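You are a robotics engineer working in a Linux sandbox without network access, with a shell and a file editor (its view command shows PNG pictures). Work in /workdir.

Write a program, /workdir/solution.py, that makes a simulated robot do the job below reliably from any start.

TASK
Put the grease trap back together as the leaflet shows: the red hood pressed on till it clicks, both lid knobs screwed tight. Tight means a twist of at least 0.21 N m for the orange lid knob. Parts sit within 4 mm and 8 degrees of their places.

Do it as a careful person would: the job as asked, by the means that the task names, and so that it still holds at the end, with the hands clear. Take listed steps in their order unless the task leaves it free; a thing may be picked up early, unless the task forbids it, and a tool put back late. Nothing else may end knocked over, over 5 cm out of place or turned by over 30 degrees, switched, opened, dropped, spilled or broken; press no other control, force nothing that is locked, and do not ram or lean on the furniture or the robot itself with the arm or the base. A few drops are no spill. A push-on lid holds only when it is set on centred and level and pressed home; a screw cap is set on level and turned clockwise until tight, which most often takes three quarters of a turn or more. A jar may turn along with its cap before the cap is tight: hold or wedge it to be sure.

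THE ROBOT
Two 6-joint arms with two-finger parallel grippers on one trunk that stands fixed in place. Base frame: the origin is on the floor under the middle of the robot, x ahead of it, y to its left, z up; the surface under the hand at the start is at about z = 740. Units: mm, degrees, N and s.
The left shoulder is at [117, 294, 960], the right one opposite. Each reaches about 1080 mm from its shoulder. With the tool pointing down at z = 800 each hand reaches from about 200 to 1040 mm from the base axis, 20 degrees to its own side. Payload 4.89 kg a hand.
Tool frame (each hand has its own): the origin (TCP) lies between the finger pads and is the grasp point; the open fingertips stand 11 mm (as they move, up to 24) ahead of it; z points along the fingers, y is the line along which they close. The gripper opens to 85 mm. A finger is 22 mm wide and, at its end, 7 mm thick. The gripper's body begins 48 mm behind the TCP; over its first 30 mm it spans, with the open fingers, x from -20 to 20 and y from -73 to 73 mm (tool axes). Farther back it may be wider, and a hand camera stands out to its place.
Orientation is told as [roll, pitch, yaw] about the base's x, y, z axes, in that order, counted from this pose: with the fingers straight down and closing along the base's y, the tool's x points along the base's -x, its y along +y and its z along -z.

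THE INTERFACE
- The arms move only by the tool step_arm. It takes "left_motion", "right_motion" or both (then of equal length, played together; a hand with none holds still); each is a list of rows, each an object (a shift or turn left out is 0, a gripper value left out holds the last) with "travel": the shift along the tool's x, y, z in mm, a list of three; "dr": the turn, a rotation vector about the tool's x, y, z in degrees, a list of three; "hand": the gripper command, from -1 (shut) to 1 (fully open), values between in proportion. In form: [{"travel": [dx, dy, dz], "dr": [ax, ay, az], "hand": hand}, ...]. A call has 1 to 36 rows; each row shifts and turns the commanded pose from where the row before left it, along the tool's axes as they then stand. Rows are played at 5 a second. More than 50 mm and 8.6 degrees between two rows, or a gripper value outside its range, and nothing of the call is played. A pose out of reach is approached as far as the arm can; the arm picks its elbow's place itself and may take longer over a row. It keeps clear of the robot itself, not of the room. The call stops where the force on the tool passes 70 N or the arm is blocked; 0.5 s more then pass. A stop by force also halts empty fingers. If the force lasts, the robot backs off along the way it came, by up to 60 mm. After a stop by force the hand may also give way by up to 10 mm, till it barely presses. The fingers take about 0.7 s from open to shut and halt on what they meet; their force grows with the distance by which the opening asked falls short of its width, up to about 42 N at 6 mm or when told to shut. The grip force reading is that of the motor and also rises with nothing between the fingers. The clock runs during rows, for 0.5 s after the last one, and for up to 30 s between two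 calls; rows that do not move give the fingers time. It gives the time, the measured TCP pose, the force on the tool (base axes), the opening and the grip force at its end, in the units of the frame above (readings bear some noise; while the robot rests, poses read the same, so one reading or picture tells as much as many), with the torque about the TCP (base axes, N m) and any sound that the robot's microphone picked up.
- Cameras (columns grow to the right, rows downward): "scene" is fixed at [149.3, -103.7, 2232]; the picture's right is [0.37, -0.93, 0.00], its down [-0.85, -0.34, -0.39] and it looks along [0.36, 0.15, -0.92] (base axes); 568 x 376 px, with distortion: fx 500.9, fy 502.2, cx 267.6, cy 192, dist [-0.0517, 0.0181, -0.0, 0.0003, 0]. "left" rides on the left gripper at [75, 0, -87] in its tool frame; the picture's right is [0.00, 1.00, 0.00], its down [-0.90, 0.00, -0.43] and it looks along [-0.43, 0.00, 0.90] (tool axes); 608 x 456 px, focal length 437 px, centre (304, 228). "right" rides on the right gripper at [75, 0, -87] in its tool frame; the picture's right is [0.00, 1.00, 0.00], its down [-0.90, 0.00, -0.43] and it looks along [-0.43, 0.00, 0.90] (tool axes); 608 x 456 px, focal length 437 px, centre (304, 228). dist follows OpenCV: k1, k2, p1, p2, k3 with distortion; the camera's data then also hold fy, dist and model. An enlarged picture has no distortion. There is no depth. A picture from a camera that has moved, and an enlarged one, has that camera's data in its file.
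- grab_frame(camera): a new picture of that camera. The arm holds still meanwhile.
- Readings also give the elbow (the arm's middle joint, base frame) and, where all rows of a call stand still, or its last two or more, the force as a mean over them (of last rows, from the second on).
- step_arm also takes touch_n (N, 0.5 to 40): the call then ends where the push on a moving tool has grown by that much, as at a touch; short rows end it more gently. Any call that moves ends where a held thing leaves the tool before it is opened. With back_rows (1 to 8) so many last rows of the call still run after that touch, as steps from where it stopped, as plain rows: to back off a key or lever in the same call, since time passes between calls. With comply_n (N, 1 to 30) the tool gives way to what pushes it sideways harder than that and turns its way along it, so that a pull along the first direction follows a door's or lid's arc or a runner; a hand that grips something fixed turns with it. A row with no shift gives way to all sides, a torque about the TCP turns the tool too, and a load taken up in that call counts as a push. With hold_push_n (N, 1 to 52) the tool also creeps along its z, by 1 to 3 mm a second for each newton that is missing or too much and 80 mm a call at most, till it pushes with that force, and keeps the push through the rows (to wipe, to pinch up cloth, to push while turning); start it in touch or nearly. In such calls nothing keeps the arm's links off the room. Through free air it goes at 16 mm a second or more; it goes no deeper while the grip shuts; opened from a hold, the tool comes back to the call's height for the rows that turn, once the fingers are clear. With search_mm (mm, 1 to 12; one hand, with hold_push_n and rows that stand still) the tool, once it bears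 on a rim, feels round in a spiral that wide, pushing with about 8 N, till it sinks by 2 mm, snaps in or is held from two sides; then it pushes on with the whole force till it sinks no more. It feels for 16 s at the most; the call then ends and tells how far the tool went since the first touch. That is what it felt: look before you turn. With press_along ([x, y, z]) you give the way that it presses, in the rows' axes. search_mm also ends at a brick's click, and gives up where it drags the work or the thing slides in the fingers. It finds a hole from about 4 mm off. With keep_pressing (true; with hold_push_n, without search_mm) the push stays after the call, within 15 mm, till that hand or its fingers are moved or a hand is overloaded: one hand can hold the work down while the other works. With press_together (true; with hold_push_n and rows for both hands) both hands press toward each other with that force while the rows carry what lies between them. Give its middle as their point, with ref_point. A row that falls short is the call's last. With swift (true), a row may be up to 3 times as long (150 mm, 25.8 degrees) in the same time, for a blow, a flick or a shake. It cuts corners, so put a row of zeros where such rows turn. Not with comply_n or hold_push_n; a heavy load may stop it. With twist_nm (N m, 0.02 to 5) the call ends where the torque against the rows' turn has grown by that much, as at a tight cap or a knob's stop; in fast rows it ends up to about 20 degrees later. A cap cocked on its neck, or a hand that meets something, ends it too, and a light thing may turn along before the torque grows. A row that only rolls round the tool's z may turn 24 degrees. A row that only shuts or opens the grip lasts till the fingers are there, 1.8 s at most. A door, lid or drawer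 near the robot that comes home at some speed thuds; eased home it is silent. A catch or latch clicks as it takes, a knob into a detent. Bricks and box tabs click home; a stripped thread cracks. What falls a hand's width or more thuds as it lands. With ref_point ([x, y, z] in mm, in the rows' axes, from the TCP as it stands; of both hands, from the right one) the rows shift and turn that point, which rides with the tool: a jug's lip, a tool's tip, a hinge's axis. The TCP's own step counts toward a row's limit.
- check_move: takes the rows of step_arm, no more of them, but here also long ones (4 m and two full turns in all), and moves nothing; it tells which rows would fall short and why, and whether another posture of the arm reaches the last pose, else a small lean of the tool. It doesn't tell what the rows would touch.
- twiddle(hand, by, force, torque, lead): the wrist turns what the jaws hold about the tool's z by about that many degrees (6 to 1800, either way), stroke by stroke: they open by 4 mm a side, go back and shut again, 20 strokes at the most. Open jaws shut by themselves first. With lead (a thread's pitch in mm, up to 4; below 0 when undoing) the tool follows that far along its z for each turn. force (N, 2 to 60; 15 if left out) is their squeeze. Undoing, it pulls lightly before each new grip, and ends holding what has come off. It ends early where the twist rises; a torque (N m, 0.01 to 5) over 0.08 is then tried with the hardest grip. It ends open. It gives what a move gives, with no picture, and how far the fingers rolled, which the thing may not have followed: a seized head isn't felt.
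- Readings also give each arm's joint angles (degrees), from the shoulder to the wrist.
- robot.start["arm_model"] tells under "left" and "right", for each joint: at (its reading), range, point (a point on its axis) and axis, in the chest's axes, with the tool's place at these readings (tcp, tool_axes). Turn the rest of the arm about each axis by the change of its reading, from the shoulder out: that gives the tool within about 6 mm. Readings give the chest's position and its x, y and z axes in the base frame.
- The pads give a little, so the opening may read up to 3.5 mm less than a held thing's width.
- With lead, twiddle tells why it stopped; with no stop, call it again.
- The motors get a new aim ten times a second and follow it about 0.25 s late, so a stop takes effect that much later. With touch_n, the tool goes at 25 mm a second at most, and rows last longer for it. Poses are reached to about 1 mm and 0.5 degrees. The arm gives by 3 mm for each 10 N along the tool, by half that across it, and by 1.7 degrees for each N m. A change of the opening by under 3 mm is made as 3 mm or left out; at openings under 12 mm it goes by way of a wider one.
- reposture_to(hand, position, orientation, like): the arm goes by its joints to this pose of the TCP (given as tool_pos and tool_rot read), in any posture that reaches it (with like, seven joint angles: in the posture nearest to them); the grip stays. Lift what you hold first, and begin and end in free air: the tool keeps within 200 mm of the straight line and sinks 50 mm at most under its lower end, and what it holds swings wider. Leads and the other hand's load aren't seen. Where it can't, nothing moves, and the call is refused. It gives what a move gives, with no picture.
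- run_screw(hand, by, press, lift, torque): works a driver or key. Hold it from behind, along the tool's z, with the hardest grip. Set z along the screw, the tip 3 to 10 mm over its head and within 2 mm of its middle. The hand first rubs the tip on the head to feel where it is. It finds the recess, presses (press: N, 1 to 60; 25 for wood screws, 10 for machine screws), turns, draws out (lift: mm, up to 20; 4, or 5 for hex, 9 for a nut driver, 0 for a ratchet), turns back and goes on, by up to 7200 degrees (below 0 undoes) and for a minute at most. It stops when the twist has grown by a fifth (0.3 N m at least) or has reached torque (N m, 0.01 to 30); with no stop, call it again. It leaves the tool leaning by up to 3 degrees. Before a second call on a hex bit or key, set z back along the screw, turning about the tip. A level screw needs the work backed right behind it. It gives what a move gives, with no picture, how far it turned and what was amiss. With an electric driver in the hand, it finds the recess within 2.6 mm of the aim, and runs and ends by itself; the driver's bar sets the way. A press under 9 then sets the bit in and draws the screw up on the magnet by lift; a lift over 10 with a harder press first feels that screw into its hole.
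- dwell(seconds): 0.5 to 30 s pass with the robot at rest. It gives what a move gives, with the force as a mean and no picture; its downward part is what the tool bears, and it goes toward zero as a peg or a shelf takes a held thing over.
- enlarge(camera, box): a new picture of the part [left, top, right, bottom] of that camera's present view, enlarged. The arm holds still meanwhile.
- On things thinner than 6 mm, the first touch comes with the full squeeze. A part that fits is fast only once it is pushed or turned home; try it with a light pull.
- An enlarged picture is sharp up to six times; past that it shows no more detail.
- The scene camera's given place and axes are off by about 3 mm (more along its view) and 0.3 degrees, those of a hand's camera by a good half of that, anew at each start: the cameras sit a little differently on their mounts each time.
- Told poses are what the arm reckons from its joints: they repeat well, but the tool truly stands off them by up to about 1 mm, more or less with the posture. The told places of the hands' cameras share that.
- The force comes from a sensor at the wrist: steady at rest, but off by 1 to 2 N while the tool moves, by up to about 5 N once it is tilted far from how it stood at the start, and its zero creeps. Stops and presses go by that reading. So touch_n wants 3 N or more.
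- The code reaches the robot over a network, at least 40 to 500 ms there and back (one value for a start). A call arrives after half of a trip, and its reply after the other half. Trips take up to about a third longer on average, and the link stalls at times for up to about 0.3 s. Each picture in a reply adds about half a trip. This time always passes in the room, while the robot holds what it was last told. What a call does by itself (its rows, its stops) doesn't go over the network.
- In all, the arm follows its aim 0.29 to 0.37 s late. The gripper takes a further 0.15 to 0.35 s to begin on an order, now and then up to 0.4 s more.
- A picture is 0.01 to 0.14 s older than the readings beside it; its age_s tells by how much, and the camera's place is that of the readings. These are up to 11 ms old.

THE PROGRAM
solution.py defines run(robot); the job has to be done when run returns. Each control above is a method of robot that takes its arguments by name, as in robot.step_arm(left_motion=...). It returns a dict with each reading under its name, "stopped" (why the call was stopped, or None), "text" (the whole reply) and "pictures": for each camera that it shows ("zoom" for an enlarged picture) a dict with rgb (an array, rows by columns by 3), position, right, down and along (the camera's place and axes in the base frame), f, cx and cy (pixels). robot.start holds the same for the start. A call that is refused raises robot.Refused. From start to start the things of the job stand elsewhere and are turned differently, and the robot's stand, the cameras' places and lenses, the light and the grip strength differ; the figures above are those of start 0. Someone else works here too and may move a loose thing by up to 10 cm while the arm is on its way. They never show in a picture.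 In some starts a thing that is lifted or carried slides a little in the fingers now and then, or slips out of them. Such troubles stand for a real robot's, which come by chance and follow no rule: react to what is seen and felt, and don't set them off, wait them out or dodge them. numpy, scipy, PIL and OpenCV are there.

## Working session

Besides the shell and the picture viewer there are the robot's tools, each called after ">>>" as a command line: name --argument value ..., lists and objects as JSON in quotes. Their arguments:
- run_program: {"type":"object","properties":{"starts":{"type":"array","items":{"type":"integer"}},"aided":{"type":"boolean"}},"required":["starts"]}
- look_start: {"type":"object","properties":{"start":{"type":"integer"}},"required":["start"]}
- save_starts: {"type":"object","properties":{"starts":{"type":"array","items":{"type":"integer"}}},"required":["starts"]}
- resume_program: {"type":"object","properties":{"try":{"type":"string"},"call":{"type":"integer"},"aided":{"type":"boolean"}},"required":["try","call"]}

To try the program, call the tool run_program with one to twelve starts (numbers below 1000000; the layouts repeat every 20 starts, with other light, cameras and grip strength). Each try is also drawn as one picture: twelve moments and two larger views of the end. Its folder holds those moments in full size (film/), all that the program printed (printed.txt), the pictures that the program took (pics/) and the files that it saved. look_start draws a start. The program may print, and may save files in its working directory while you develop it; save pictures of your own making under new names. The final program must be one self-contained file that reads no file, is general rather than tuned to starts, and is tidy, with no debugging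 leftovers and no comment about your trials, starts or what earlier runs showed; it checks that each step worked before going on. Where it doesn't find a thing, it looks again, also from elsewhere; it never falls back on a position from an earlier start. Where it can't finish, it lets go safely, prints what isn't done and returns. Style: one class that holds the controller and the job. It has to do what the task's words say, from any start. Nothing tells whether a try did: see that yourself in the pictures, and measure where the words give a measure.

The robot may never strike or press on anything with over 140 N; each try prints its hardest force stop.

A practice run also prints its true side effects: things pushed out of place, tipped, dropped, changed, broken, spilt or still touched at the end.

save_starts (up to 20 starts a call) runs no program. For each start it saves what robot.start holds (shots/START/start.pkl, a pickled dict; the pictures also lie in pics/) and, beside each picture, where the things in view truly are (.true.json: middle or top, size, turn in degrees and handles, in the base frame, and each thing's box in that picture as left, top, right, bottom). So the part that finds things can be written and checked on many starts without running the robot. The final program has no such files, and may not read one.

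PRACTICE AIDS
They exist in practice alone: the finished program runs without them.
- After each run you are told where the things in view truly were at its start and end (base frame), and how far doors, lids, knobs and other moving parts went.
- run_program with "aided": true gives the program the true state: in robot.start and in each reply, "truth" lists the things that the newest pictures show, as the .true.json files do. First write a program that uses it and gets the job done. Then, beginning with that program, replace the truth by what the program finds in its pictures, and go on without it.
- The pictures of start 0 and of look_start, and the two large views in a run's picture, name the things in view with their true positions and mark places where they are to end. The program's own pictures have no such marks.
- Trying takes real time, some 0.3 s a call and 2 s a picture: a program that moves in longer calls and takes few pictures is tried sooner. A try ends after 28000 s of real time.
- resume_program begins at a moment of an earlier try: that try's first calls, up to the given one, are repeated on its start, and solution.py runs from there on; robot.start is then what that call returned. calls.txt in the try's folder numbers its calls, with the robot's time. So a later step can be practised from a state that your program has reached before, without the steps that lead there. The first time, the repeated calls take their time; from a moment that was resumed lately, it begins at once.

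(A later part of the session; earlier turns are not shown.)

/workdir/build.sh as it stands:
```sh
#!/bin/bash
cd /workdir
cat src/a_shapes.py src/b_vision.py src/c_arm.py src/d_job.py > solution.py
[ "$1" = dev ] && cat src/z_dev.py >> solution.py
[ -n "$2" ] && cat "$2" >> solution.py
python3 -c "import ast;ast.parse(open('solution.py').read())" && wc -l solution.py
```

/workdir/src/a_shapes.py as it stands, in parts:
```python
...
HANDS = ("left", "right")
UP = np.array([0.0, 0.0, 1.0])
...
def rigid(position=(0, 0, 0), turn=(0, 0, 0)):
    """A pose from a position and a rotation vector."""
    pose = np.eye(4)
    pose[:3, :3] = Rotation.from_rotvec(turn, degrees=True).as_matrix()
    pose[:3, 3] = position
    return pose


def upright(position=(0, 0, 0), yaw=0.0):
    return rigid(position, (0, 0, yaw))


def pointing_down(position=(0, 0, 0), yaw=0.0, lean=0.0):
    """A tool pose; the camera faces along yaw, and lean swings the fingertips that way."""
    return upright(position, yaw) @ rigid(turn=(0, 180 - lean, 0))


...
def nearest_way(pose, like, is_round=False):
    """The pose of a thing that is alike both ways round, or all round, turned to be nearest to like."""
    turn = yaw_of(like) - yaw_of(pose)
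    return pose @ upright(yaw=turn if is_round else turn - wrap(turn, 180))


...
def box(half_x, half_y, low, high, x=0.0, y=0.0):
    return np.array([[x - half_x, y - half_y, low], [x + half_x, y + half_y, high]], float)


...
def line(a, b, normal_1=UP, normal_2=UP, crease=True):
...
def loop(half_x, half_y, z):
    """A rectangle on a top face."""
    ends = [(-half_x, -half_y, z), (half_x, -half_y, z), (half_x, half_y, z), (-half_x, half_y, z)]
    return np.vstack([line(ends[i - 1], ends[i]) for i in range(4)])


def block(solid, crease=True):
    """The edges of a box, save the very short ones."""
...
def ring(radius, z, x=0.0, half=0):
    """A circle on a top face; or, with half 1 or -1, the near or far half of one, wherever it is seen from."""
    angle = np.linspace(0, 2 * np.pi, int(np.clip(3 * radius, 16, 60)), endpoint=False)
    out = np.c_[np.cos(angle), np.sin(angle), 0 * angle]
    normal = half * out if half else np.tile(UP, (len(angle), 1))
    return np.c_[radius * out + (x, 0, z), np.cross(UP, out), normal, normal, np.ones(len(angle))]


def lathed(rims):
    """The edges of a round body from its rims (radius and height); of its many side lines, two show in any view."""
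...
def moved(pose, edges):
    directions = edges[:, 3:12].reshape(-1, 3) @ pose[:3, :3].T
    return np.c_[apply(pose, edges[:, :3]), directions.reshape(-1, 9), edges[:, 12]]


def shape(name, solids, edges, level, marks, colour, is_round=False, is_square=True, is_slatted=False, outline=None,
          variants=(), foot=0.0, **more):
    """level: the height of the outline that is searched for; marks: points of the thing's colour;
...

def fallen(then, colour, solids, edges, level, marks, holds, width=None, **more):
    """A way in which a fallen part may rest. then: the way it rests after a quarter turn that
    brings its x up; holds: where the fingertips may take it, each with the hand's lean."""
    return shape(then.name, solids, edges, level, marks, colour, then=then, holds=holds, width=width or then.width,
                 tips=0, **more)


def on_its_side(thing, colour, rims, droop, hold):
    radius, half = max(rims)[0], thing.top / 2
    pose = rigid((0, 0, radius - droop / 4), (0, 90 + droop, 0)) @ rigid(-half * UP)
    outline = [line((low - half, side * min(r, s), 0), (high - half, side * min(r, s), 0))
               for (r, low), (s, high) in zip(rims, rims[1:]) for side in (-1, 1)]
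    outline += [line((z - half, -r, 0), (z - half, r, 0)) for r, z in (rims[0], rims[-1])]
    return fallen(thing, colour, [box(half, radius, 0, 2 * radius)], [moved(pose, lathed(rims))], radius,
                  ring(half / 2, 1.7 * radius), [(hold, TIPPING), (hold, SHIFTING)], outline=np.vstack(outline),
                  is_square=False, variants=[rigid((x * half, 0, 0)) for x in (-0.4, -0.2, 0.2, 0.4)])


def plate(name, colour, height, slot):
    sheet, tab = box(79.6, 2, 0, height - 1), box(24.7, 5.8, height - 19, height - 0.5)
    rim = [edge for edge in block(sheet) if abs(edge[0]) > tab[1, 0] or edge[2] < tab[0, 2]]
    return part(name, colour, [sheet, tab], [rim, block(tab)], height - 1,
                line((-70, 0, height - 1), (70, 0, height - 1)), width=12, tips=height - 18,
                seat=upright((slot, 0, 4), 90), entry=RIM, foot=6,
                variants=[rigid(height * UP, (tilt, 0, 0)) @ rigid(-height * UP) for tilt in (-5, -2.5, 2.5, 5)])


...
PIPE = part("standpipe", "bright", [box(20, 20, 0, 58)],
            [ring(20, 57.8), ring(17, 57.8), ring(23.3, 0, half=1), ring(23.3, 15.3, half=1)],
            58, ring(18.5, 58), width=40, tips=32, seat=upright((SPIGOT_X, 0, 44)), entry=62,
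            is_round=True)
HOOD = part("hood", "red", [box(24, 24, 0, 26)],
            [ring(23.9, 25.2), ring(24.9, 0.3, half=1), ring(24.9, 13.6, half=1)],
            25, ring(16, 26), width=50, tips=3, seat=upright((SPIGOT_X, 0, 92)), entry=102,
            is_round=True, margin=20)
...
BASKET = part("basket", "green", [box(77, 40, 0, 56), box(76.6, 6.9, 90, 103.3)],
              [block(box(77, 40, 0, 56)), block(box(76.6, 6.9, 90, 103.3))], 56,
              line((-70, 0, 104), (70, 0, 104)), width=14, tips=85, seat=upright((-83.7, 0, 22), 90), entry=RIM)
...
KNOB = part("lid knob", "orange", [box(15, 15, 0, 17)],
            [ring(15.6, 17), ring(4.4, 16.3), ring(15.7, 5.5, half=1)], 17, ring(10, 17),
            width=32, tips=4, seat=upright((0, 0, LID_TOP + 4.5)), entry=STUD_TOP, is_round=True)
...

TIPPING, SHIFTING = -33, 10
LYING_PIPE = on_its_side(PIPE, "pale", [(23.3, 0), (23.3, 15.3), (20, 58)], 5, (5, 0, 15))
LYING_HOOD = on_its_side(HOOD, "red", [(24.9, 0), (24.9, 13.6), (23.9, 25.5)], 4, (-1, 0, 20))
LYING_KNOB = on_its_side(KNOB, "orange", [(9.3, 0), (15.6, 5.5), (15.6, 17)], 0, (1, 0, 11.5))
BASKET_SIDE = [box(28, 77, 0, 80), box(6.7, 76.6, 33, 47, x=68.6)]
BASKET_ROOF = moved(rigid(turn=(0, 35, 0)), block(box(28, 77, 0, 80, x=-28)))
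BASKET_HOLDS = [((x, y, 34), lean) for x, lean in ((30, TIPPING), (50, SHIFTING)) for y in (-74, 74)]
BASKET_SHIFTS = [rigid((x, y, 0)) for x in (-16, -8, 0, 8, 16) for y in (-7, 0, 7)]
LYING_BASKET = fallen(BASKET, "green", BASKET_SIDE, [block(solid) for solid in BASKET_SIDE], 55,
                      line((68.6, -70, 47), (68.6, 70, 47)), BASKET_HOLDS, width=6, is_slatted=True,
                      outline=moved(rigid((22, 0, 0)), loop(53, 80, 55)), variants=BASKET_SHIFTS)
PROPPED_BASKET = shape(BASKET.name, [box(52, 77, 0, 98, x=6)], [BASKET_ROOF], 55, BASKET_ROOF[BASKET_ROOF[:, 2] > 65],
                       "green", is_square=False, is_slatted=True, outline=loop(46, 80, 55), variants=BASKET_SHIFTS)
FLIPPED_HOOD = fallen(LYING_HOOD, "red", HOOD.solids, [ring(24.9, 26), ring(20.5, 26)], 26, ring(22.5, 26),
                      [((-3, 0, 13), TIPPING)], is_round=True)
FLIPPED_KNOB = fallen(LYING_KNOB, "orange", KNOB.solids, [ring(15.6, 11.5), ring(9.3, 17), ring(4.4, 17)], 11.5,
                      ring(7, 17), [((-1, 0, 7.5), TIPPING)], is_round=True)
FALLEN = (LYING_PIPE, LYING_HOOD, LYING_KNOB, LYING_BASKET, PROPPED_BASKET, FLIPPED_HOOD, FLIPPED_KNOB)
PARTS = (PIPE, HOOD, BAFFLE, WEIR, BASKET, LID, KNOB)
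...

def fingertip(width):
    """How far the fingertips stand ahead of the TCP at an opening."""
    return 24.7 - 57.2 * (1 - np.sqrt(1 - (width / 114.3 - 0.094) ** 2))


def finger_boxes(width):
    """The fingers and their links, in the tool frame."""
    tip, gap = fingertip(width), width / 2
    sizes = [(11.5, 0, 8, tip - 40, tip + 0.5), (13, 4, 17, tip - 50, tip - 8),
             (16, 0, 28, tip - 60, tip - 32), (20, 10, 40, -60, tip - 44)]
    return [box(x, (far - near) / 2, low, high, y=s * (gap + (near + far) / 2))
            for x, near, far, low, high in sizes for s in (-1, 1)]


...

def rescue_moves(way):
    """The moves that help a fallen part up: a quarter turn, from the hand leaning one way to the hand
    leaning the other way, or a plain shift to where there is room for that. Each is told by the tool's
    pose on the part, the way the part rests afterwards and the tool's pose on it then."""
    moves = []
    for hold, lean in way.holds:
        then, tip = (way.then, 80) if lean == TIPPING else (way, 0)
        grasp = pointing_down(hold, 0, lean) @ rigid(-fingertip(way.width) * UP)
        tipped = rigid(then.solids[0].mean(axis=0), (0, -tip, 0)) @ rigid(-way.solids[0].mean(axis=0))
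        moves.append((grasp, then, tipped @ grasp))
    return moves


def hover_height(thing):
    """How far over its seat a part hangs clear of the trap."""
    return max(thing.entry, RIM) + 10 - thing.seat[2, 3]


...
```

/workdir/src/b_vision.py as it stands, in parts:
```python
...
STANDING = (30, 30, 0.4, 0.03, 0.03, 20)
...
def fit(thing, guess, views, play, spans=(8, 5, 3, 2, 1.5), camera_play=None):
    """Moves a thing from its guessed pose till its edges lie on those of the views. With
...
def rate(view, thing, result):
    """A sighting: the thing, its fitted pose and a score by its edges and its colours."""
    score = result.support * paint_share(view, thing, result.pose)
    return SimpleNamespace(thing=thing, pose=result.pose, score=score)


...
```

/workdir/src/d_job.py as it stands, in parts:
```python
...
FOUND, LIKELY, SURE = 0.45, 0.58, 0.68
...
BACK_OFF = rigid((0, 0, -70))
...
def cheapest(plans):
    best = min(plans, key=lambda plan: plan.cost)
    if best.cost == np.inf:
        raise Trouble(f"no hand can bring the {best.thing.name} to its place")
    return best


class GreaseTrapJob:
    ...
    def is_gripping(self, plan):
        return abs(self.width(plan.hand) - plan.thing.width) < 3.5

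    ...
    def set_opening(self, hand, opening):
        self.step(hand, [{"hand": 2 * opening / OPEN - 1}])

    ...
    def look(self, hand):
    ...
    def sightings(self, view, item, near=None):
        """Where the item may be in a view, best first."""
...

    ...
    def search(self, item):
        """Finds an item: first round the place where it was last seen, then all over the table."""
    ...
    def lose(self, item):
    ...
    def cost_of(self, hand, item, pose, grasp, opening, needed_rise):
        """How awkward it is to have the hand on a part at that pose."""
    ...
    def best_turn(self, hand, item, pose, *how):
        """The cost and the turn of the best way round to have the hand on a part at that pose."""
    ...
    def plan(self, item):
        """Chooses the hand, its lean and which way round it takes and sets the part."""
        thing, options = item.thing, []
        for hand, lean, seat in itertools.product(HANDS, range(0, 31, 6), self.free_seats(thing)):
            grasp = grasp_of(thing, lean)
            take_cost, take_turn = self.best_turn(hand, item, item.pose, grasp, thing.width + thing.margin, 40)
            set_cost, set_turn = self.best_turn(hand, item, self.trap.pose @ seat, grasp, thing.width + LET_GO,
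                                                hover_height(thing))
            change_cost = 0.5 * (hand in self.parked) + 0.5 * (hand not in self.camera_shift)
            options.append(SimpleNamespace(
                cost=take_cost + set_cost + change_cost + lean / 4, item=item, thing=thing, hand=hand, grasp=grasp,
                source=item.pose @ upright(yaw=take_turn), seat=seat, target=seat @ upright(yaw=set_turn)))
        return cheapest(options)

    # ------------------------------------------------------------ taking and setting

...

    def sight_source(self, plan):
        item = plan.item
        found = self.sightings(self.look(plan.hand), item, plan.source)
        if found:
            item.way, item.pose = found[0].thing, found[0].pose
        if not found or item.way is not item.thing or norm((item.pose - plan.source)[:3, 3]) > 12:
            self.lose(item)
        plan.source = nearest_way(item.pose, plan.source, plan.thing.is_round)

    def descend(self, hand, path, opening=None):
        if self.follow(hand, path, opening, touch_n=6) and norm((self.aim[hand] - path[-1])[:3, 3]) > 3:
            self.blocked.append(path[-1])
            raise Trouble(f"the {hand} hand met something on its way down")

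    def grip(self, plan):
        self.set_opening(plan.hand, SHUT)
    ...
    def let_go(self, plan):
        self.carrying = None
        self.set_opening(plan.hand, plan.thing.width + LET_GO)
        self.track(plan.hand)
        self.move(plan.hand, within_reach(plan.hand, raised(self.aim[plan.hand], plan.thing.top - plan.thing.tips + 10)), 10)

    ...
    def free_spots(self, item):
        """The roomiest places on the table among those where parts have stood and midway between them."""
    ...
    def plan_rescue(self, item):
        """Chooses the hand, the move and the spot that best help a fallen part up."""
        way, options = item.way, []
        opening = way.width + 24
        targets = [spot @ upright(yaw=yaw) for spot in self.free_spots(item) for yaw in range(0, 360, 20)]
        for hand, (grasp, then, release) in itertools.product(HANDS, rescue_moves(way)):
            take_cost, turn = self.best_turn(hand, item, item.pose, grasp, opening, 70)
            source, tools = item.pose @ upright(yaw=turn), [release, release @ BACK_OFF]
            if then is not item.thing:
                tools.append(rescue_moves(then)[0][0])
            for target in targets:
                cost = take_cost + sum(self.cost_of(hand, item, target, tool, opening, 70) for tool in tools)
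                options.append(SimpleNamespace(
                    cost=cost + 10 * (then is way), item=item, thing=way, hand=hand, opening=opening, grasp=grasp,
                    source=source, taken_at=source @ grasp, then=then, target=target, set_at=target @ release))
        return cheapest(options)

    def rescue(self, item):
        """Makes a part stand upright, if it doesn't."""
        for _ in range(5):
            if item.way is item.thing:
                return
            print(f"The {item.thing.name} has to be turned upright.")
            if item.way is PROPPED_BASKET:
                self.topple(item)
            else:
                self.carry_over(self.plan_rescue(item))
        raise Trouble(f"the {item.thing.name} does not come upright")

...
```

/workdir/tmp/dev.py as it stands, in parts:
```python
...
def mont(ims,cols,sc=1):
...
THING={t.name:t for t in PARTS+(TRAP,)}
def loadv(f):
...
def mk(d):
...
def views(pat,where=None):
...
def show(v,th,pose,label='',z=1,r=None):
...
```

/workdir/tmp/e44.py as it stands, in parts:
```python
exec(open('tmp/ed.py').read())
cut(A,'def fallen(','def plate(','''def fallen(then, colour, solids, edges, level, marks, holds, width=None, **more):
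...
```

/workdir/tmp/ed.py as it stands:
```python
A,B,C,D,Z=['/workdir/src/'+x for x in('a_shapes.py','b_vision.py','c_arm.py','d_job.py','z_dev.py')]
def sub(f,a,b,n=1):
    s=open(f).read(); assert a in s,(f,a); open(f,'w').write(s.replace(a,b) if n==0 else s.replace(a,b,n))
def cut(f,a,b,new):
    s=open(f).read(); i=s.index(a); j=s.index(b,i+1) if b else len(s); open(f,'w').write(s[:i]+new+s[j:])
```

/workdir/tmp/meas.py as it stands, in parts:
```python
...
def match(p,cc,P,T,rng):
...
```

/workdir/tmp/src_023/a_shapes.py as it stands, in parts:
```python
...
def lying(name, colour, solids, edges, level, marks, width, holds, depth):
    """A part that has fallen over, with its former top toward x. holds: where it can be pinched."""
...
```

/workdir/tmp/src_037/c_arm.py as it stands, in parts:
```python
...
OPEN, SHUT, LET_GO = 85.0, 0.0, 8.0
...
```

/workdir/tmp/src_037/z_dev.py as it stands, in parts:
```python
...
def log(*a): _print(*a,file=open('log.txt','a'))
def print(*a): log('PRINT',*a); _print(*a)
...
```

```bash
cd /workdir; grep -v "view" runs/041_start27/log.txt | cut -c1-190 | tail -24
```

```text
   #11 350.5 l 12 {} [860.6, 549.2, 1069.4] [0.1, 0.0, 79.0] F [-0.3, -0.5, 0.5] [0.08, -0.02, -0.01] w 85.1
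   cand basket [(0.55, [3], 890.2, 553.8, 740.3, -12.5)]
   #13 358.1 l 20 {} [860.7, 549.2, 1070.5] [-0.1, -0.1, -60.8] F [-0.2, -0.1, 0.0] [0.04, -0.01, -0.03] w 85.1
   cand basket [(0.55, [3], 890.5, 555.4, 740.3, -12.0)]
   #15 364.3 l 14 {} [860.6, 549.3, 1070.4] [0.0, -0.1, 29.1] F [-0.7, 0.3, 0.2] [-0.04, -0.11, -0.01] w 85.1
   cand basket [(0.63, [3], 889.8, 554.2, 740.1, -11.8)]
PRINT The basket has to be turned upright.
took 1.0870749950408936
RIGHTING left 11.8 [949.7 617.2 798.4] -12 10 [607.4 676.6 798.3] 40 10
   #17 370.1 l 8 {} [938.3, 620.3, 956.9] [-0.1, -10.0, -11.8] F [-0.1, 0.2, 0.4] [-0.02, 0.01, -0.02] w 30.4
   #18 376.2 l 36 {'touch_n': 6} [942.2, 619.3, 845.0] [-0.2, -10.0, -11.8] F [0.7, 0.3, 2.1] [-0.03, 0.15, -0.04] w 30.4 stopped in row 27 (left hand): the force on the tool changed by as m
PRINT Trouble: the left hand met something on its way down.
PRINT The basket has to be turned upright.
took 1.1051077842712402
RIGHTING left 12.3 [919.4 472.4 798.4] -12 10 [688.2 536.6 798.3] 20 10
   #19 380.1 l 10 {} [906.9, 475.1, 956.0] [0.1, -10.1, -11.8] F [0.4, -0.1, 0.3] [0.03, 0.07, -0.01] w 30.4
   #20 386.2 l 36 {'touch_n': 6} [910.5, 474.1, 844.8] [0.1, -10.1, -11.8] F [0.8, -0.7, 1.6] [0.11, 0.09, -0.02] w 30.4 stopped in row 27 (left hand): the force on the tool changed by as mu
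PRINT Trouble: the left hand met something on its way down.
PRINT The basket has to be turned upright.
took 1.1010768413543701
RIGHTING left 21.8 [949.7 617.2 798.4] -12 10 [607.4 676.6 798.3] 40 10
   #21 390.1 l 10 {} [937.0, 619.5, 957.1] [0.0, -10.1, -11.8] F [-0.3, -0.2, -0.2] [0.06, -0.04, -0.01] w 30.4
   #22 396.1 l 36 {'touch_n': 6} [940.7, 619.1, 845.0] [0.0, -10.1, -11.8] F [-0.3, -0.5, 1.4] [0.05, -0.02, -0.03] w 30.4 stopped in row 27 (left hand): the force on the tool changed by as 
PRINT Trouble: the left hand met something on its way down.
```

```bash
cd /workdir; cat > tmp/e45.py <<'E'
exec(open('tmp/ed.py').read())
cut(A,'def fallen(','def on_its_side(','''def hold(fingertips, width, yaw=0.0, lean=0.0, then=None):
    """A hold on a fallen part, for a quarter turn after which it rests the way then, or else for a plain shift."""
    grasp = pointing_down(fingertips, yaw, -33 if then else lean) @ rigid(-fingertip(width) * UP)
    return SimpleNamespace(grasp=grasp, width=width, then=then)


def flipped(lying, edges, level, marks, fingertips):
    thing = lying.holds[0].then
    return shape(thing.name, thing.solids, edges, level, marks, thing.colour, is_round=True, tips=0,
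                 holds=[hold(fingertips, thing.width, then=lying)])


''')
cut(A,'def on_its_side(','def plate(','''def on_its_side(thing, colour, rims, droop, fingertips):
    radius, half = max(rims)[0], thing.top / 2
    pose = rigid((0, 0, radius - droop / 4), (0, 90 + droop, 0)) @ rigid(-half * UP)
    outline = [line((low - half, side * min(r, s), 0), (high - half, side * min(r, s), 0))
               for (r, low), (s, high) in zip(rims, rims[1:]) for side in (-1, 1)]
    outline += [line((z - half, -r, 0), (z - half, r, 0)) for r, z in (rims[0], rims[-1])]
    return shape(thing.name, [box(half, radius, 0, 2 * radius)], [moved(pose, lathed(rims))], radius,
                 ring(half / 2, 1.7 * radius), colour, is_square=False, outline=np.vstack(outline), tips=0,
                 variants=[rigid((x * half, 0, 0)) for x in (-0.4, -0.2, 0.2, 0.4)],
                 holds=[hold(fingertips, thing.width, then=thing), hold(fingertips, thing.width, lean=10)])


''')
# fingertip must come before the shapes
s=open(A).read(); i=s.index('def fingertip('); j=s.index('def finger_boxes('); f=s[i:j]; s=s[:i]+s[j:]
s=s.replace('def hold(',f+'def hold(',1); open(A,'w').write(s)
cut(A,'TIPPING, SHIFTING','FALLEN = (','''LYING_PIPE = on_its_side(PIPE, "pale", [(23.3, 0), (23.3, 15.3), (20, 58)], 5, (5, 0, 15))
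LYING_HOOD = on_its_side(HOOD, "red", [(24.9, 0), (24.9, 13.6), (23.9, 25.5)], 4, (-1, 0, 20))
LYING_KNOB = on_its_side(KNOB, "orange", [(9.3, 0), (15.6, 5.5), (15.6, 17)], 0, (1, 0, 11.5))
FLIPPED_HOOD = flipped(LYING_HOOD, [ring(24.9, 26), ring(20.5, 26)], 26, ring(22.5, 26), (-3, 0, 13))
FLIPPED_KNOB = flipped(LYING_KNOB, [ring(15.6, 11.5), ring(9.3, 17), ring(4.4, 17)], 11.5, ring(7, 17), (-1, 0, 7.5))
BASKET_SIDE = [box(28, 77, 0, 80), box(6.7, 76.6, 33, 47, x=68.6)]
BASKET_ROOF = moved(rigid(turn=(0, 35, 0)), block(box(28, 77, 0, 80, x=-28)))
BASKET_SHIFTS = [rigid((x, y, 0)) for x in (-16, -8, 0, 8, 16) for y in (-7, 0, 7)]
LYING_BASKET = shape(BASKET.name, BASKET_SIDE, [block(solid) for solid in BASKET_SIDE], 55,
                     line((68.6, -70, 47), (68.6, 70, 47)), "green", is_slatted=True, tips=0,
                     outline=moved(rigid((22, 0, 0)), loop(53, 80, 55)), variants=BASKET_SHIFTS,
                     holds=[hold((29.5, side * 74, 33), 6, then=BASKET) for side in (-1, 1)]
                     + [hold((0, 0, 58), 56, yaw) for yaw in (-90, 90)])
PROPPED_BASKET = shape(BASKET.name, [box(52, 77, 0, 98, x=6)], [BASKET_ROOF], 55, BASKET_ROOF[BASKET_ROOF[:, 2] > 65],
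                       "green", is_square=False, is_slatted=True, outline=loop(46, 80, 55), variants=BASKET_SHIFTS)
''')
cut(A,'def rescue_moves(','def hover_height(','''def release_of(way, grip):
    """The tool's pose on a fallen part as it is set down again, after the shift or quarter turn of that hold."""
    if grip.then is None:
        return grip.grasp
    return rigid(grip.then.solids[0].mean(axis=0), (0, -80, 0)) @ rigid(-way.solids[0].mean(axis=0)) @ grip.grasp


''')
cut(D,'''        way, options = item.way, []
        opening''','        return cheapest(options)\n\n    def rescue','''        way, options = item.way, []
        targets = [spot @ upright(yaw=yaw) for spot in self.free_spots(item) for yaw in range(0, 360, 20)]
        for hand, grip in itertools.product(HANDS, way.holds):
            then, release, opening = grip.then or way, release_of(way, grip), grip.width + 24
            take_cost, turn = self.best_turn(hand, item, item.pose, grip.grasp, opening, 70)
            source, tools = item.pose @ upright(yaw=turn), [release, release @ BACK_OFF]
            if then is not item.thing:
                tools.append(then.holds[0].grasp)
            for target in targets:
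                cost = take_cost + sum(self.cost_of(hand, item, target, tool, opening, 70) for tool in tools)
                options.append(SimpleNamespace(
                    cost=cost + 10 * (then is way), item=item, thing=way, hand=hand, grasp=grip.grasp,
                    width=grip.width, opening=opening, source=source, taken_at=source @ grip.grasp, then=then,
                    target=target, set_at=target @ release))
''')
sub(D,'abs(self.width(plan.hand) - plan.thing.width) < 3.5','abs(self.width(plan.hand) - plan.width) < 3.5')
sub(D,'self.set_opening(plan.hand, plan.thing.width + LET_GO)','self.set_opening(plan.hand, plan.width + LET_GO)')
sub(D,'''                source=item.pose @ upright(yaw=take_turn), seat=seat, target=seat @ upright(yaw=set_turn)))''','''                width=thing.width, source=item.pose @ upright(yaw=take_turn), seat=seat,
                target=seat @ upright(yaw=set_turn)))''')
E
python3 tmp/e45.py; ./build.sh dev tmp/x_resume.py; python3 -c "import solution"; grep -n "\.width\b" src/d_job.py | grep -v self.width
```

```text
1381 solution.py
349:            take_cost, take_turn = self.best_turn(hand, item, item.pose, grasp, thing.width + thing.margin, 40)
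350:            set_cost, set_turn = self.best_turn(hand, item, self.trap.pose @ seat, grasp, thing.width + LET_GO,
355:                width=thing.width, source=item.pose @ upright(yaw=take_turn), seat=seat,
394:        self.descend(hand, between(self.aim[hand], raised(plan.source @ plan.grasp, over), 5), thing.width + thing.margin)
486:        self.set_opening(plan.hand, plan.width + LET_GO)
514:            then, release, opening = grip.then or way, release_of(way, grip), grip.width + 24
523:                    width=grip.width, opening=opening, source=source, taken_at=source @ grip.grasp, then=then,
595:        self.travel(hand, raised(tool_at(first), 25), KNOB.width + LET_GO)
604:            self.set_opening(hand, KNOB.width + LET_GO)
616:        points, around = hand_points(KNOB.width + LET_GO), self.obstacles(plan.item)
```

>>> resume_program --try "038_start27" --call 128 --aided true

```text
start 27: the program ran to its end; ended at 517 s after 61 calls; force stops 0; side effects: none; picture: runs/042_start27/film.png
truly, at the start (base frame, mm): steel grease trap middle [694.0, 157.0, 817.0], turned -82.0 degrees; yellow weir plate middle [789.0, 446.0, 800.0], turned -69.0 degrees; blue baffle middle [807.0, 400.0, 809.0], turned -69.0 degrees; green strainer basket middle [792.0, 611.0, 792.0], turned -5.0 degrees; white standpipe middle [620.0, 590.0, 769.0], turned 32.0 degrees; grey trap lid middle [672.0, -170.0, 759.0], turned -8.0 degrees; red pipe hood middle [584.0, 420.0, 753.0], turned -134.0 degrees; orange lid knob middle [622.0, 508.0, 748.0], turned 60.0 degrees; orange lid knob middle [577.0, -334.0, 748.0], turned 16.0 degrees; baffle stand middle [798.0, 423.0, 756.0], turned -69.0 degrees
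truly, at the end (base frame, mm): steel grease trap middle [694.0, 157.0, 817.0], turned -82.0 degrees; yellow weir plate middle [688.0, 191.0, 798.0], turned -82.0 degrees; blue baffle middle [701.0, 111.0, 807.0], turned -82.0 degrees; green strainer basket middle [801.0, 630.0, 792.0], turned 23.0 degrees; grey trap lid middle [672.0, -170.0, 759.0], turned -8.0 degrees; red pipe hood middle [707.0, 68.0, 845.0], turned 134.0 degrees; orange lid knob middle [622.0, 508.0, 748.0], turned 60.0 degrees; orange lid knob middle [577.0, -334.0, 748.0], turned 16.0 degrees; blue stacking post middle [740.0, 780.0, 775.0], turned -90.0 degrees; blue stacking post middle [670.0, 780.0, 775.0], turned -90.0 degrees; baffle stand middle [797.0, 423.0, 756.0], turned -69.0 degrees; yellow divider middle [665.0, 846.0, 776.0], turned 0.0 degrees; red clip middle [600.0, 775.0, 752.0], turned -90.0 degrees; yellow divider middle [665.0, 882.0, 776.0], turned 0.0 degrees; divider stand middle [665.0, 900.0, 753.0], turned -90.0 degrees; yellow divider middle [665.0, 918.0, 776.0], turned 0.0 degrees
The basket has to be turned upright.
The basket has to be turned upright.
Trouble: the basket left the fingers.
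The basket has to be turned upright.
The basket has to be turned upright.
Trouble: the basket is not where it was.
The basket has to be turned upright.
Trouble: the basket is not where it was.
```

```bash
cd /workdir; grep -v "view" runs/042_start27/log.txt | cut -c1-190 | tail -78
```

```text
   #6 331.0 l 14 {} [953.8, 538.1, 914.1] [0.0, -15.2, 8.4] F [-0.3, -0.2, 0.3] [0.06, -0.03, -0.03] w 0.0
   #7 334.8 l 15 {'touch_n': 6} [953.9, 538.2, 854.0] [0.0, -15.1, 7.9] F [0.2, -0.1, 0.2] [0.03, 0.04, -0.03] w 0.0
   #8 341.0 l 27 {'touch_n': 6} [881.1, 553.2, 853.1] [0.0, -15.1, 7.9] F [0.9, -0.6, -0.2] [0.13, 0.13, 0.0] w 0.0
SEARCH basket
   #9 343.8 l 10 {} [860.1, 548.2, 1070.0] [-0.1, -0.1, 9.1] F [-0.4, 0.0, 0.6] [0.02, -0.05, -0.02] w 85.1
   cand basket [(0.62, [3], 889.8, 553.6, 739.9, -11.7)]
   #11 349.6 l 12 {} [861.5, 549.3, 1069.9] [0.4, 0.0, 79.2] F [-0.3, 0.4, 0.6] [-0.05, -0.04, -0.03] w 85.1
   cand basket [(0.6, [3], 890.3, 553.6, 740.3, -12.1), (0.46, [4], 912.8, 549.1, 739.9, 168.6)]
PRINT The basket has to be turned upright.
took 1.0650534629821777
RIGHTING left 12.2 [890.3 553.6 818.3] 78 0 [755.1 572.1 818. ] 30 0
   #13 355.2 l 6 {} [890.9, 553.6, 978.6] [0.1, 0.0, 77.9] F [0.0, 0.0, 0.2] [0.03, 0.0, 0.0] w 80.3
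   #14 363.2 l 36 {'touch_n': 6} [890.4, 554.1, 822.8] [0.2, 0.1, 77.9] F [-0.4, -0.8, 0.8] [0.1, -0.05, -0.01] w 80.3
   #15 364.6 l 3 {'touch_n': 6} [890.7, 553.9, 818.7] [0.1, 0.1, 77.9] F [0.3, 0.5, 0.6] [-0.07, 0.05, 0.01] w 80.3
   #16 366.8 l 1 {} [890.6, 554.0, 819.1] [0.2, 0.0, 77.9] F [-0.2, 0.3, 3.1] [-0.04, -0.02, 0.01] w 56.3
   #17 368.5 l 21 {} [890.1, 553.8, 942.8] [-0.1, -0.2, 77.9] F [0.2, 0.1, -0.8] [0.01, 0.02, -0.02] w 23.7 stopped in row 5 (left hand): the held thing left the tool; the commanded pose is 
PRINT Trouble: the basket left the fingers.
FELL basket call 17 from [890.3 553.6 740.3] tool [890.1 553.8 942.8] in trap [-364.1  251.2  202.6]
   #18 370.5 l 1 {} [890.2, 553.9, 943.0] [-0.1, -0.2, 77.9] F [0.1, -0.3, -0.8] [0.06, 0.0, -0.02] w 64.3
   #19 373.5 l 11 {} [889.9, 553.6, 1032.8] [-0.1, -0.1, 77.9] F [0.1, -0.4, -0.2] [0.06, 0.01, -0.02] w 64.3
SEARCH basket
   #20 376.7 l 12 {} [860.1, 548.8, 1070.2] [-0.1, -0.3, 9.1] F [0.3, 0.3, -0.2] [-0.02, 0.04, -0.03] w 85.1
   cand basket [(0.59, [3], 885.4, 543.3, 739.9, 4.0)]
   #22 382.2 l 12 {} [855.9, 538.9, 1070.3] [-0.1, 0.0, 78.4] F [0.3, 0.4, 0.3] [-0.04, 0.04, -0.03] w 85.1
   cand basket [(0.59, [3], 893.6, 535.5, 739.8, 4.2)]
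   #24 389.8 l 20 {} [863.3, 531.2, 1069.9] [-0.2, -0.1, -61.9] F [0.2, 0.3, 0.0] [-0.04, 0.02, -0.01] w 85.1
   cand basket [(0.6, [3], 887.0, 537.8, 740.0, 5.0)]
PRINT The basket has to be turned upright.
took 1.071396827697754
RIGHTING left 12.3 [887.1 537.2 818. ] 95 0 [753.5 564.2 818. ] 30 0
   #26 398.7 l 22 {} [887.3, 536.4, 978.2] [0.3, -0.6, 94.8] F [0.2, -0.3, 0.1] [0.07, 0.05, 0.0] w 80.3
   #27 406.7 l 36 {'touch_n': 6} [887.4, 537.1, 822.4] [-0.3, -0.4, 94.7] F [0.4, 0.1, 1.0] [0.0, 0.07, -0.01] w 80.3
   #28 408.1 l 3 {'touch_n': 6} [887.1, 537.1, 818.3] [-0.4, -0.4, 94.7] F [0.8, -0.7, 1.1] [0.11, 0.1, -0.03] w 80.3
   #29 410.3 l 1 {} [886.8, 537.4, 818.6] [-0.3, -0.5, 95.0] F [-0.3, 0.8, 1.0] [-0.07, -0.01, 0.01] w 57.0
   #30 416.1 l 25 {} [754.3, 564.6, 848.0] [0.0, 0.0, 30.3] F [-0.2, 0.1, 0.1] [0.0, 0.01, 0.0] w 57.0
   #31 419.3 l 12 {'touch_n': 4} [754.5, 564.5, 818.6] [-0.1, -0.3, 30.3] F [-0.3, 0.0, 2.1] [0.03, -0.17, -0.01] w 57.0
   #32 420.9 l 1 {} [754.0, 564.4, 817.9] [-0.2, 0.2, 29.8] F [-0.4, -0.2, 0.5] [0.05, -0.04, 0.0] w 80.6
   #33 423.9 l 11 {} [754.1, 564.4, 887.8] [-0.2, 0.2, 29.8] F [-0.1, 0.1, -0.5] [0.0, -0.01, -0.03] w 80.6
PRINT The basket has to be turned upright.
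took 1.0624210834503174
RIGHTING left 1.4 [710.9 490.  793.7] -60 -33 [662.9 530.  812.6] 40 47
   #34 429.4 l 18 {} [730.9, 457.2, 942.2] [0.0, 33.0, -59.8] F [-0.3, 1.2, 1.4] [-0.2, -0.08, 0.03] w 30.4
   #35 437.4 l 36 {'touch_n': 6} [711.0, 490.9, 793.6] [-0.1, 32.9, -60.2] F [0.2, 0.9, 1.0] [-0.18, -0.01, 0.06] w 30.4
   #36 438.6 l 2 {'touch_n': 6} [711.0, 490.7, 793.8] [-0.1, 32.9, -60.2] F [0.0, 0.9, 1.2] [-0.18, -0.05, 0.05] w 30.4
   #37 440.2 l 1 {} [711.0, 490.7, 793.7] [-0.1, 32.9, -60.2] F [0.2, 1.0, 1.2] [-0.19, -0.02, 0.06] w 0.0
PRINT Trouble: the basket is not where it was.
FELL basket call 37 from [753.5 564.2 740. ] tool [711.  490.7 793.7] in trap [-327.5   64.9   53.5]
   #38 441.6 l 1 {} [711.0, 490.7, 793.7] [-0.1, 32.9, -60.2] F [0.0, 1.1, 1.1] [-0.21, -0.04, 0.05] w 14.1
   #39 444.6 l 11 {} [711.0, 490.3, 883.5] [-0.1, 32.9, -60.2] F [-0.5, 1.1, 0.4] [-0.17, -0.11, -0.02] w 14.1
SEARCH basket
   #40 448.4 l 15 {} [725.1, 557.4, 1070.5] [0.0, 0.2, 11.7] F [0.1, -0.5, 0.4] [0.05, -0.01, -0.05] w 85.1
   cand basket [(0.53, [3], 815.2, 637.7, 739.9, -59.9)]
   #42 454.0 l 12 {} [724.9, 556.9, 1070.3] [0.2, -0.1, 82.0] F [-0.5, -0.4, 0.7] [0.07, -0.08, -0.02] w 85.1
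   cand basket [(0.5, [3], 797.5, 626.4, 740.0, -58.7)]
   #44 461.5 l 20 {} [724.7, 556.6, 1070.2] [0.1, -0.1, -58.1] F [-0.5, 0.6, 0.9] [-0.06, -0.09, -0.03] w 85.1
   cand basket [(0.81, [3], 797.5, 627.3, 740.1, -59.5)]
   #46 468.2 l 14 {} [768.8, 619.1, 1070.0] [0.0, 0.1, 35.6] F [-0.9, -0.6, -0.3] [0.08, -0.14, -0.05] w 85.1
   cand basket [(0.88, [3], 796.7, 626.5, 740.4, -59.7)]
PRINT The basket has to be turned upright.
took 1.1176161766052246
RIGHTING left 0.6 [754.4 552.1 794.1] -60 -33 [816.3 554.9 812.6] 20 47
   #48 476.2 l 17 {} [773.8, 519.3, 942.9] [-0.1, 33.2, -59.4] F [-0.8, 1.6, 0.4] [-0.22, -0.15, 0.01] w 29.4
   #49 484.3 l 36 {'touch_n': 6} [755.8, 550.8, 796.8] [-0.1, 33.3, -59.9] F [-0.4, 1.7, 0.9] [-0.26, -0.12, 0.05] w 29.4
   #50 485.7 l 3 {'touch_n': 6} [754.4, 552.0, 794.0] [-0.1, 33.2, -59.9] F [-0.3, 1.6, 1.3] [-0.29, -0.13, 0.03] w 29.4
   #51 487.3 l 1 {} [754.4, 552.0, 794.1] [0.0, 32.8, -59.8] F [-0.6, 1.0, 0.8] [-0.13, -0.1, 0.03] w 4.8
   #52 493.7 l 28 {} [816.7, 555.9, 842.7] [-0.1, -47.1, 20.1] F [-0.2, 0.1, -0.7] [-0.02, 0.01, -0.05] w 5.1
   #53 496.9 l 13 {'touch_n': 4} [816.4, 555.6, 817.8] [-0.1, -47.2, 20.1] F [0.0, 0.9, 0.9] [-0.07, -0.08, -0.12] w 5.1 stopped in row 12 (left hand): the force on the tool changed by as mu
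   #54 498.5 l 1 {} [816.4, 555.6, 817.8] [-0.1, -47.2, 20.1] F [-0.1, 0.7, 0.2] [-0.01, 0.04, -0.11] w 30.1
   #55 501.5 l 11 {} [768.5, 536.9, 860.3] [-0.1, -47.2, 20.1] F [-0.1, 1.3, -0.3] [-0.05, -0.02, -0.21] w 30.1
SEARCH basket
   #56 504.7 l 12 {} [768.5, 618.4, 1070.0] [-0.1, 0.1, 15.5] F [-0.3, 0.0, 0.5] [-0.01, -0.02, -0.03] w 84.8
   cand basket [(0.75, [], 801.2, 629.7, 740.2, 112.3)]
PLAN basket left lean 0 cost 3.8 yaws 112 8
   #58 510.8 l 16 {} [801.6, 629.8, 955.6] [0.1, -0.1, 112.0] F [-0.9, -0.2, 0.7] [0.02, -0.12, -0.01] w 84.8
   cand basket [(0.76, [], 801.8, 629.6, 740.9, 112.4), (0.59, [], 811.4, 606.3, 740.5, 112.4), (0.57, [], 821.3, 581.9, 740.4, 112.3)]
   #60 516.6 l 17 {'touch_n': 6} [801.7, 629.8, 880.2] [0.1, -0.1, 112.2] F [0.7, -0.1, 0.0] [0.0, 0.11, -0.01] w 38.1
   cand basket [(0.61, [], 829.6, 561.1, 740.6, 112.1), (0.5, [], 819.3, 586.4, 740.7, 112.2)]
PRINT Trouble: the basket is not where it was.
```

```bash
cd /workdir; cat > tmp/q32.py <<'E'
import glob,re,ast,numpy as np,collections
res=collections.defaultdict(list)
for r in sorted(glob.glob('runs/0*_start*')):
    if r<'runs/023': continue
    L=[l for l in open(r+'/log.txt').read().split('\n') if not l.startswith(('   #','   view','calib','trap'))]
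    for i,l in enumerate(L):
        m=re.match(r'PLAN (.*?) (left|right) lean (\d+)',l)
        if m:
            c=[x for x in L[i+1:i+8] if x.startswith('   cand '+m[1])][:2]
            for k,x in enumerate(c):
                try: a=ast.literal_eval(x[len('   cand '+m[1])+1:])
                except: continue
                res[m[1],k].append((a[0][0] if a else 0,a[1][0] if len(a)>1 else 0,r[5:]))
for k,v in sorted(res.items()):
    v.sort(); print(k,len(v),'median',v[len(v)//2][0],[x for x in v[:4]],'closest',sorted(v,key=lambda x:x[0]-x[1] if x[1] else 9)[:3])
E
python3 tmp/q32.py; cat > tmp/q33.py <<'E'
exec(open('tmp/dev.py').read())
ims=[]
for f,P in(('runs/042_start27/v0%d.pkl'%n,upright((801.8,629.6,740),112.4)) for n in (15,16)):
    v=mk(loadv(f)); r=fit(BASKET,P,[v],STANDING); s=rate(v,BASKET,r); print(r.support,s.score,r.pose[:3,3])
    ims.append(show(v,BASKET,s.pose,'%.2f'%s.score,z=1.4))
mont(ims,2)
E
ls runs/042_start27/v*; python3 tmp/q33.py
```

```text
('basket', 0) 35 median 0.82 [(0.7, 0.63, '035_start17'), (0.71, 0.7, '024_start7'), (0.73, 0.72, '024_start17'), (0.76, 0.59, '042_start27')] closest [(0.79, 0.79, '024_start11'), (0.81, 0.81, '023_start32'), (0.81, 0.81, '023_start42')]
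('basket', 1) 35 median 0.84 [(0.5, 0, '035_start17'), (0.61, 0.5, '042_start27'), (0.68, 0.62, '040_start39'), (0.7, 0.55, '024_start17')] closest [(0.84, 0.84, '023_start35'), (0.84, 0.84, '023_start42'), (0.88, 0.88, '023_start34')]
('blue baffle', 0) 33 median 0.87 [(0, 0, '023_start26'), (0.66, 0.65, '024_start12'), (0.76, 0.66, '024_start17'), (0.77, 0.63, '024_start14')] closest [(0.78, 0.78, '024_start11'), (0.79, 0.79, '024_start7'), (0.8, 0.8, '024_start16')]
('blue baffle', 1) 31 median 0.87 [(0, 0, '023_start26'), (0.8, 0.79, '023_start33'), (0.82, 0.79, '024_start17'), (0.83, 0.77, '023_start26')] closest [(0.84, 0.84, '024_start16'), (0.86, 0.86, '023_start30'), (0.87, 0.87, '024_start7')]
('hood', 0) 43 median 0.88 [(0.75, 0, '030_start7'), (0.77, 0, '030_start7'), (0.78, 0, '030_start7'), (0.82, 0, '023_start29')] closest [(0.83, 0.83, '023_start33'), (0.84, 0.83, '024_start9'), (0.85, 0.84, '023_start29')]
('hood', 1) 41 median 0.92 [(0.64, 0.54, '024_start17'), (0.69, 0, '031_start14'), (0.71, 0, '024_start17'), (0.77, 0, '030_start7')] closest [(0.9, 0.9, '024_start12'), (0.92, 0.92, '023_start28'), (0.92, 0.92, '023_start30')]
('lid', 0) 19 median 0.96 [(0.92, 0.92, '023_start33'), (0.94, 0.55, '038_start26'), (0.94, 0.92, '023_start42'), (0.94, 0.93, '023_start41')] closest [(0.92, 0.92, '023_start33'), (0.94, 0.93, '023_start41'), (0.96, 0.95, '023_start31')]
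('lid', 1) 19 median 0.98 [(0.73, 0, '023_start42'), (0.88, 0, '023_start35'), (0.92, 0, '038_start43'), (0.93, 0, '023_start33')] closest [(0.73, 0, '023_start42'), (0.88, 0, '023_start35'), (0.92, 0, '038_start43')]
('lid knob', 0) 53 median 0.98 [(0, 0, '023_start42'), (0.91, 0.9, '023_start33'), (0.93, 0, '026_start9'), (0.93, 0.93, '024_start7')] closest [(0.93, 0.93, '024_start7'), (0.93, 0.93, '024_start7'), (0.94, 0.94, '023_start28')]
('lid knob', 1) 52 median 0.96 [(0, 0, '024_start11'), (0.63, 0.54, '024_start17'), (0.86, 0, '024_start3'), (0.9, 0.89, '024_start12')] closest [(0.93, 0.93, '024_start9'), (0.94, 0.94, '023_start28'), (0.94, 0.94, '023_start31')]
('standpipe', 0) 45 median 0.96 [(0, 0, '023_start27'), (0.84, 0, '038_start47'), (0.87, 0, '036_start7'), (0.87, 0, '038_start36')] closest [(0.87, 0.87, '024_start17'), (0.94, 0.94, '023_start33'), (0.94, 0.94, '024_start7')]
('standpipe', 1) 45 median 0.89 [(0, 0, '023_start27'), (0.49, 0, '038_start40'), (0.58, 0, '038_start47'), (0.69, 0, '038_start39')] closest [(0.8, 0.8, '023_start33'), (0.99, 0.99, '024_start16'), (0.75, 0.74, '023_start30')]
('yellow weir plate', 0) 37 median 0.83 [(0, 0, '038_start38'), (0, 0, '038_start38'), (0, 0, '038_start38'), (0, 0, '038_start38')] closest [(0.8, 0.8, '024_start14'), (0.8, 0.8, '024_start16'), (0.82, 0.82, '024_start7')]
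('yellow weir plate', 1) 36 median 0.87 [(0, 0, '038_start38'), (0, 0, '038_start38'), (0, 0, '038_start38'), (0, 0, '038_start38')] closest [(0.79, 0.79, '024_start7'), (0.87, 0.87, '023_start29'), (0.88, 0.88, '023_start32')]
runs/042_start27/v001.pkl
runs/042_start27/v002.pkl
runs/042_start27/v003.pkl
runs/042_start27/v004.pkl
runs/042_start27/v005.pkl
runs/042_start27/v006.pkl
runs/042_start27/v007.pkl
runs/042_start27/v008.pkl
runs/042_start27/v009.pkl
runs/042_start27/v010.pkl
runs/042_start27/v011.pkl
runs/042_start27/v012.pkl
runs/042_start27/v013.pkl
runs/042_start27/v014.pklTraceback (most recent call last):
  File "/workdir/tmp/q33.py", line 4, in <module>
    v=mk(loadv(f)); r=fit(BASKET,P,[v],STANDING); s=rate(v,BASKET,r); print(r.support,s.score,r.pose[:3,3])
         ~~~~~^^^
  File "<string>", line 27, in loadv
FileNotFoundError: [Errno 2] No such file or directory: 'runs/042_start27/v015.pkl'
```

```bash
cd /workdir; ls runs/042_start27/ | tr '\n' ' '; grep view runs/042_start27/log.txt | tail -3; cat > tmp/q33.py <<'E'
exec(open('tmp/dev.py').read())
ims=[]
def one(f,th,P):
    v=mk(loadv(f)); r=fit(th,P,[v],STANDING); s=rate(v,th,r); print(f,r.support,s.score,r.pose[:3,3])
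    ims.append(show(v,th,s.pose,'%.2f'%s.score,z=1.0))
fs=sorted(glob.glob('runs/042_start27/v*.pkl'))
for f in fs[-2:]: one(f,BASKET,upright((801.8,629.6,740),112.4))
for run,name in(('035_start17','basket'),('038_start40','standpipe'),('038_start47','standpipe'),('038_start39','standpipe')):
    ds=[d for d in views('runs/'+run,'sight_source')]
    d=ds[1]; P=[p for n,p,s in d.items if n==name][0]; one(d.file,THING[name],P)
mont(ims,3)
E
python3 tmp/q33.py
```

```text
calls.txt film film.png log.txt pics printed.txt solution.py v001.pkl v002.pkl v003.pkl v004.pkl v005.pkl v006.pkl v007.pkl v008.pkl v009.pkl v010.pkl v011.pkl v012.pkl v013.pkl v014.pkl    view 12  left
   view 13  left
   view 14  left
runs/042_start27/v013.pkl 0.7984496124031008 0.7637344118638355 [801.77670607 629.64061472 740.86977375]
runs/042_start27/v014.pkl 0.8468468468468469 0.3681942812377595 [801.63364833 629.64440142 740.89367981]
runs/035_start17/v006.pkl 0.6486486486486487 0.6486486486486487 [685.25240429 394.64993835 738.00699671]
runs/038_start40/v020.pkl 0.8867924528301887 0.483704974271012 [767.95676437 554.85169617 739.92642437]
runs/038_start47/v024.pkl 0.006289308176100629 0.0 [619.61584894 590.71120103 739.61599376]
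runs/038_start39/v022.pkl 0.8930817610062893 0.6819897084048028 [647.25045611 573.53438787 739.93574699]
```

View /workdir/tmp/m.png

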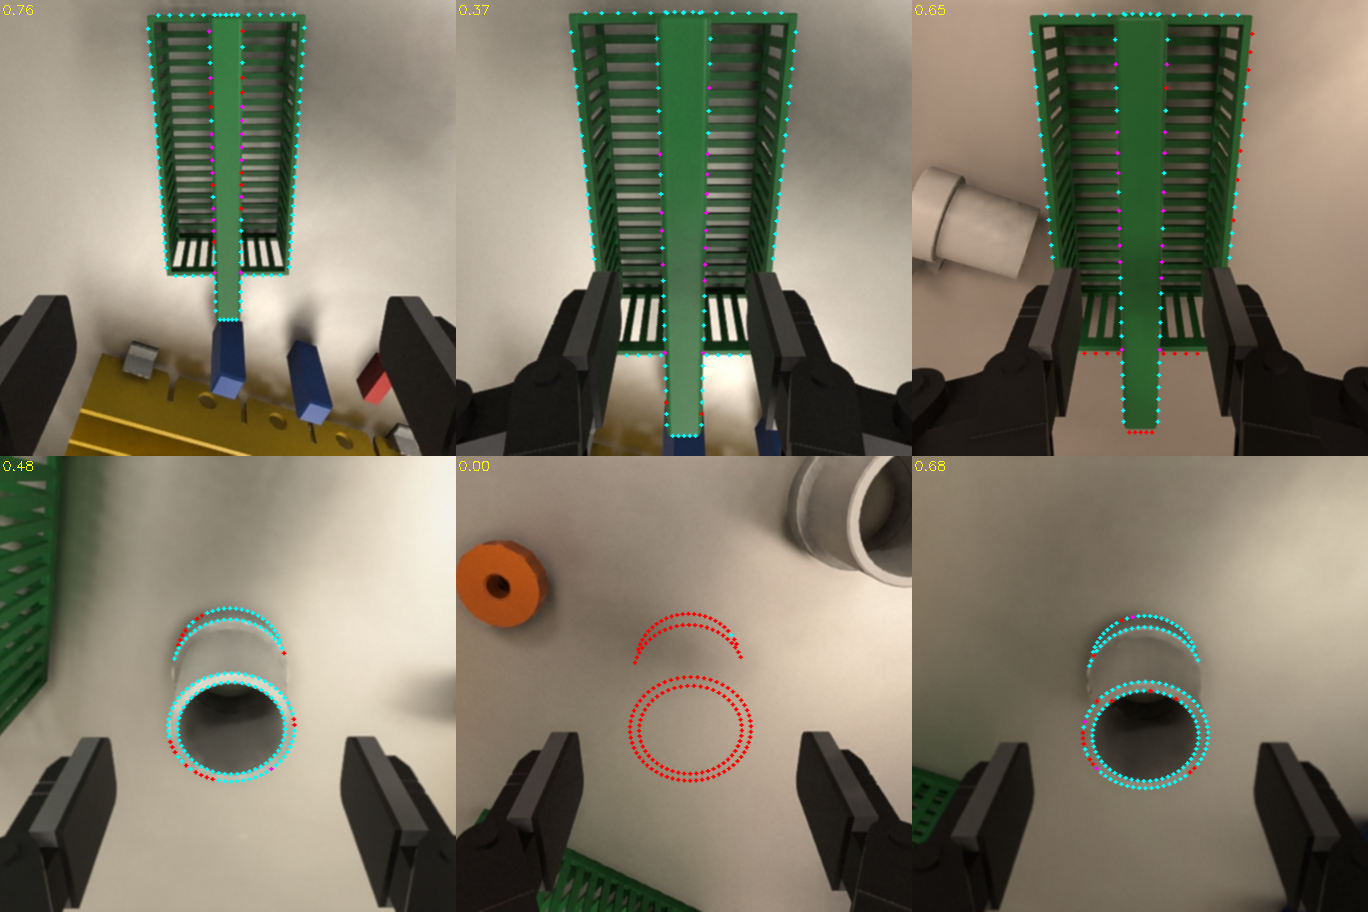

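```bash
cd /workdir; cat > tmp/e46.py <<'E'
exec(open('tmp/ed.py').read())
cut(D,'    def sight_source(','    def descend(','''    def sight_source(self, plan):
        """Measures the part from close by; where it was expected its edges will do, as glare may hide its colour."""
        item, view = plan.item, self.look(plan.hand)
        found, unmoved = self.sightings(view, item, plan.source), fit(item.thing, plan.source, [view], STANDING)
        if unmoved.support >= max([LIKELY] + [sighting.score for sighting in found]):
            item.pose = unmoved.pose
        elif found:
            item.way, item.pose = found[0].thing, found[0].pose
        else:
            self.lose(item)
        if item.way is not item.thing or norm((item.pose - plan.source)[:3, 3]) > 12:
            self.lose(item)
        plan.source = nearest_way(item.pose, plan.source, plan.thing.is_round)

''')
sub(D,'''        if item.way is item.thing:
            self.search(item)
''','''        if item.way not in (LYING_HOOD, LYING_KNOB):  # These two are taken again at once, before they roll.
            self.search(item)
''') if 0 else None
E
python3 tmp/e46.py; ./build.sh dev
```

```text
1368 solution.py
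```

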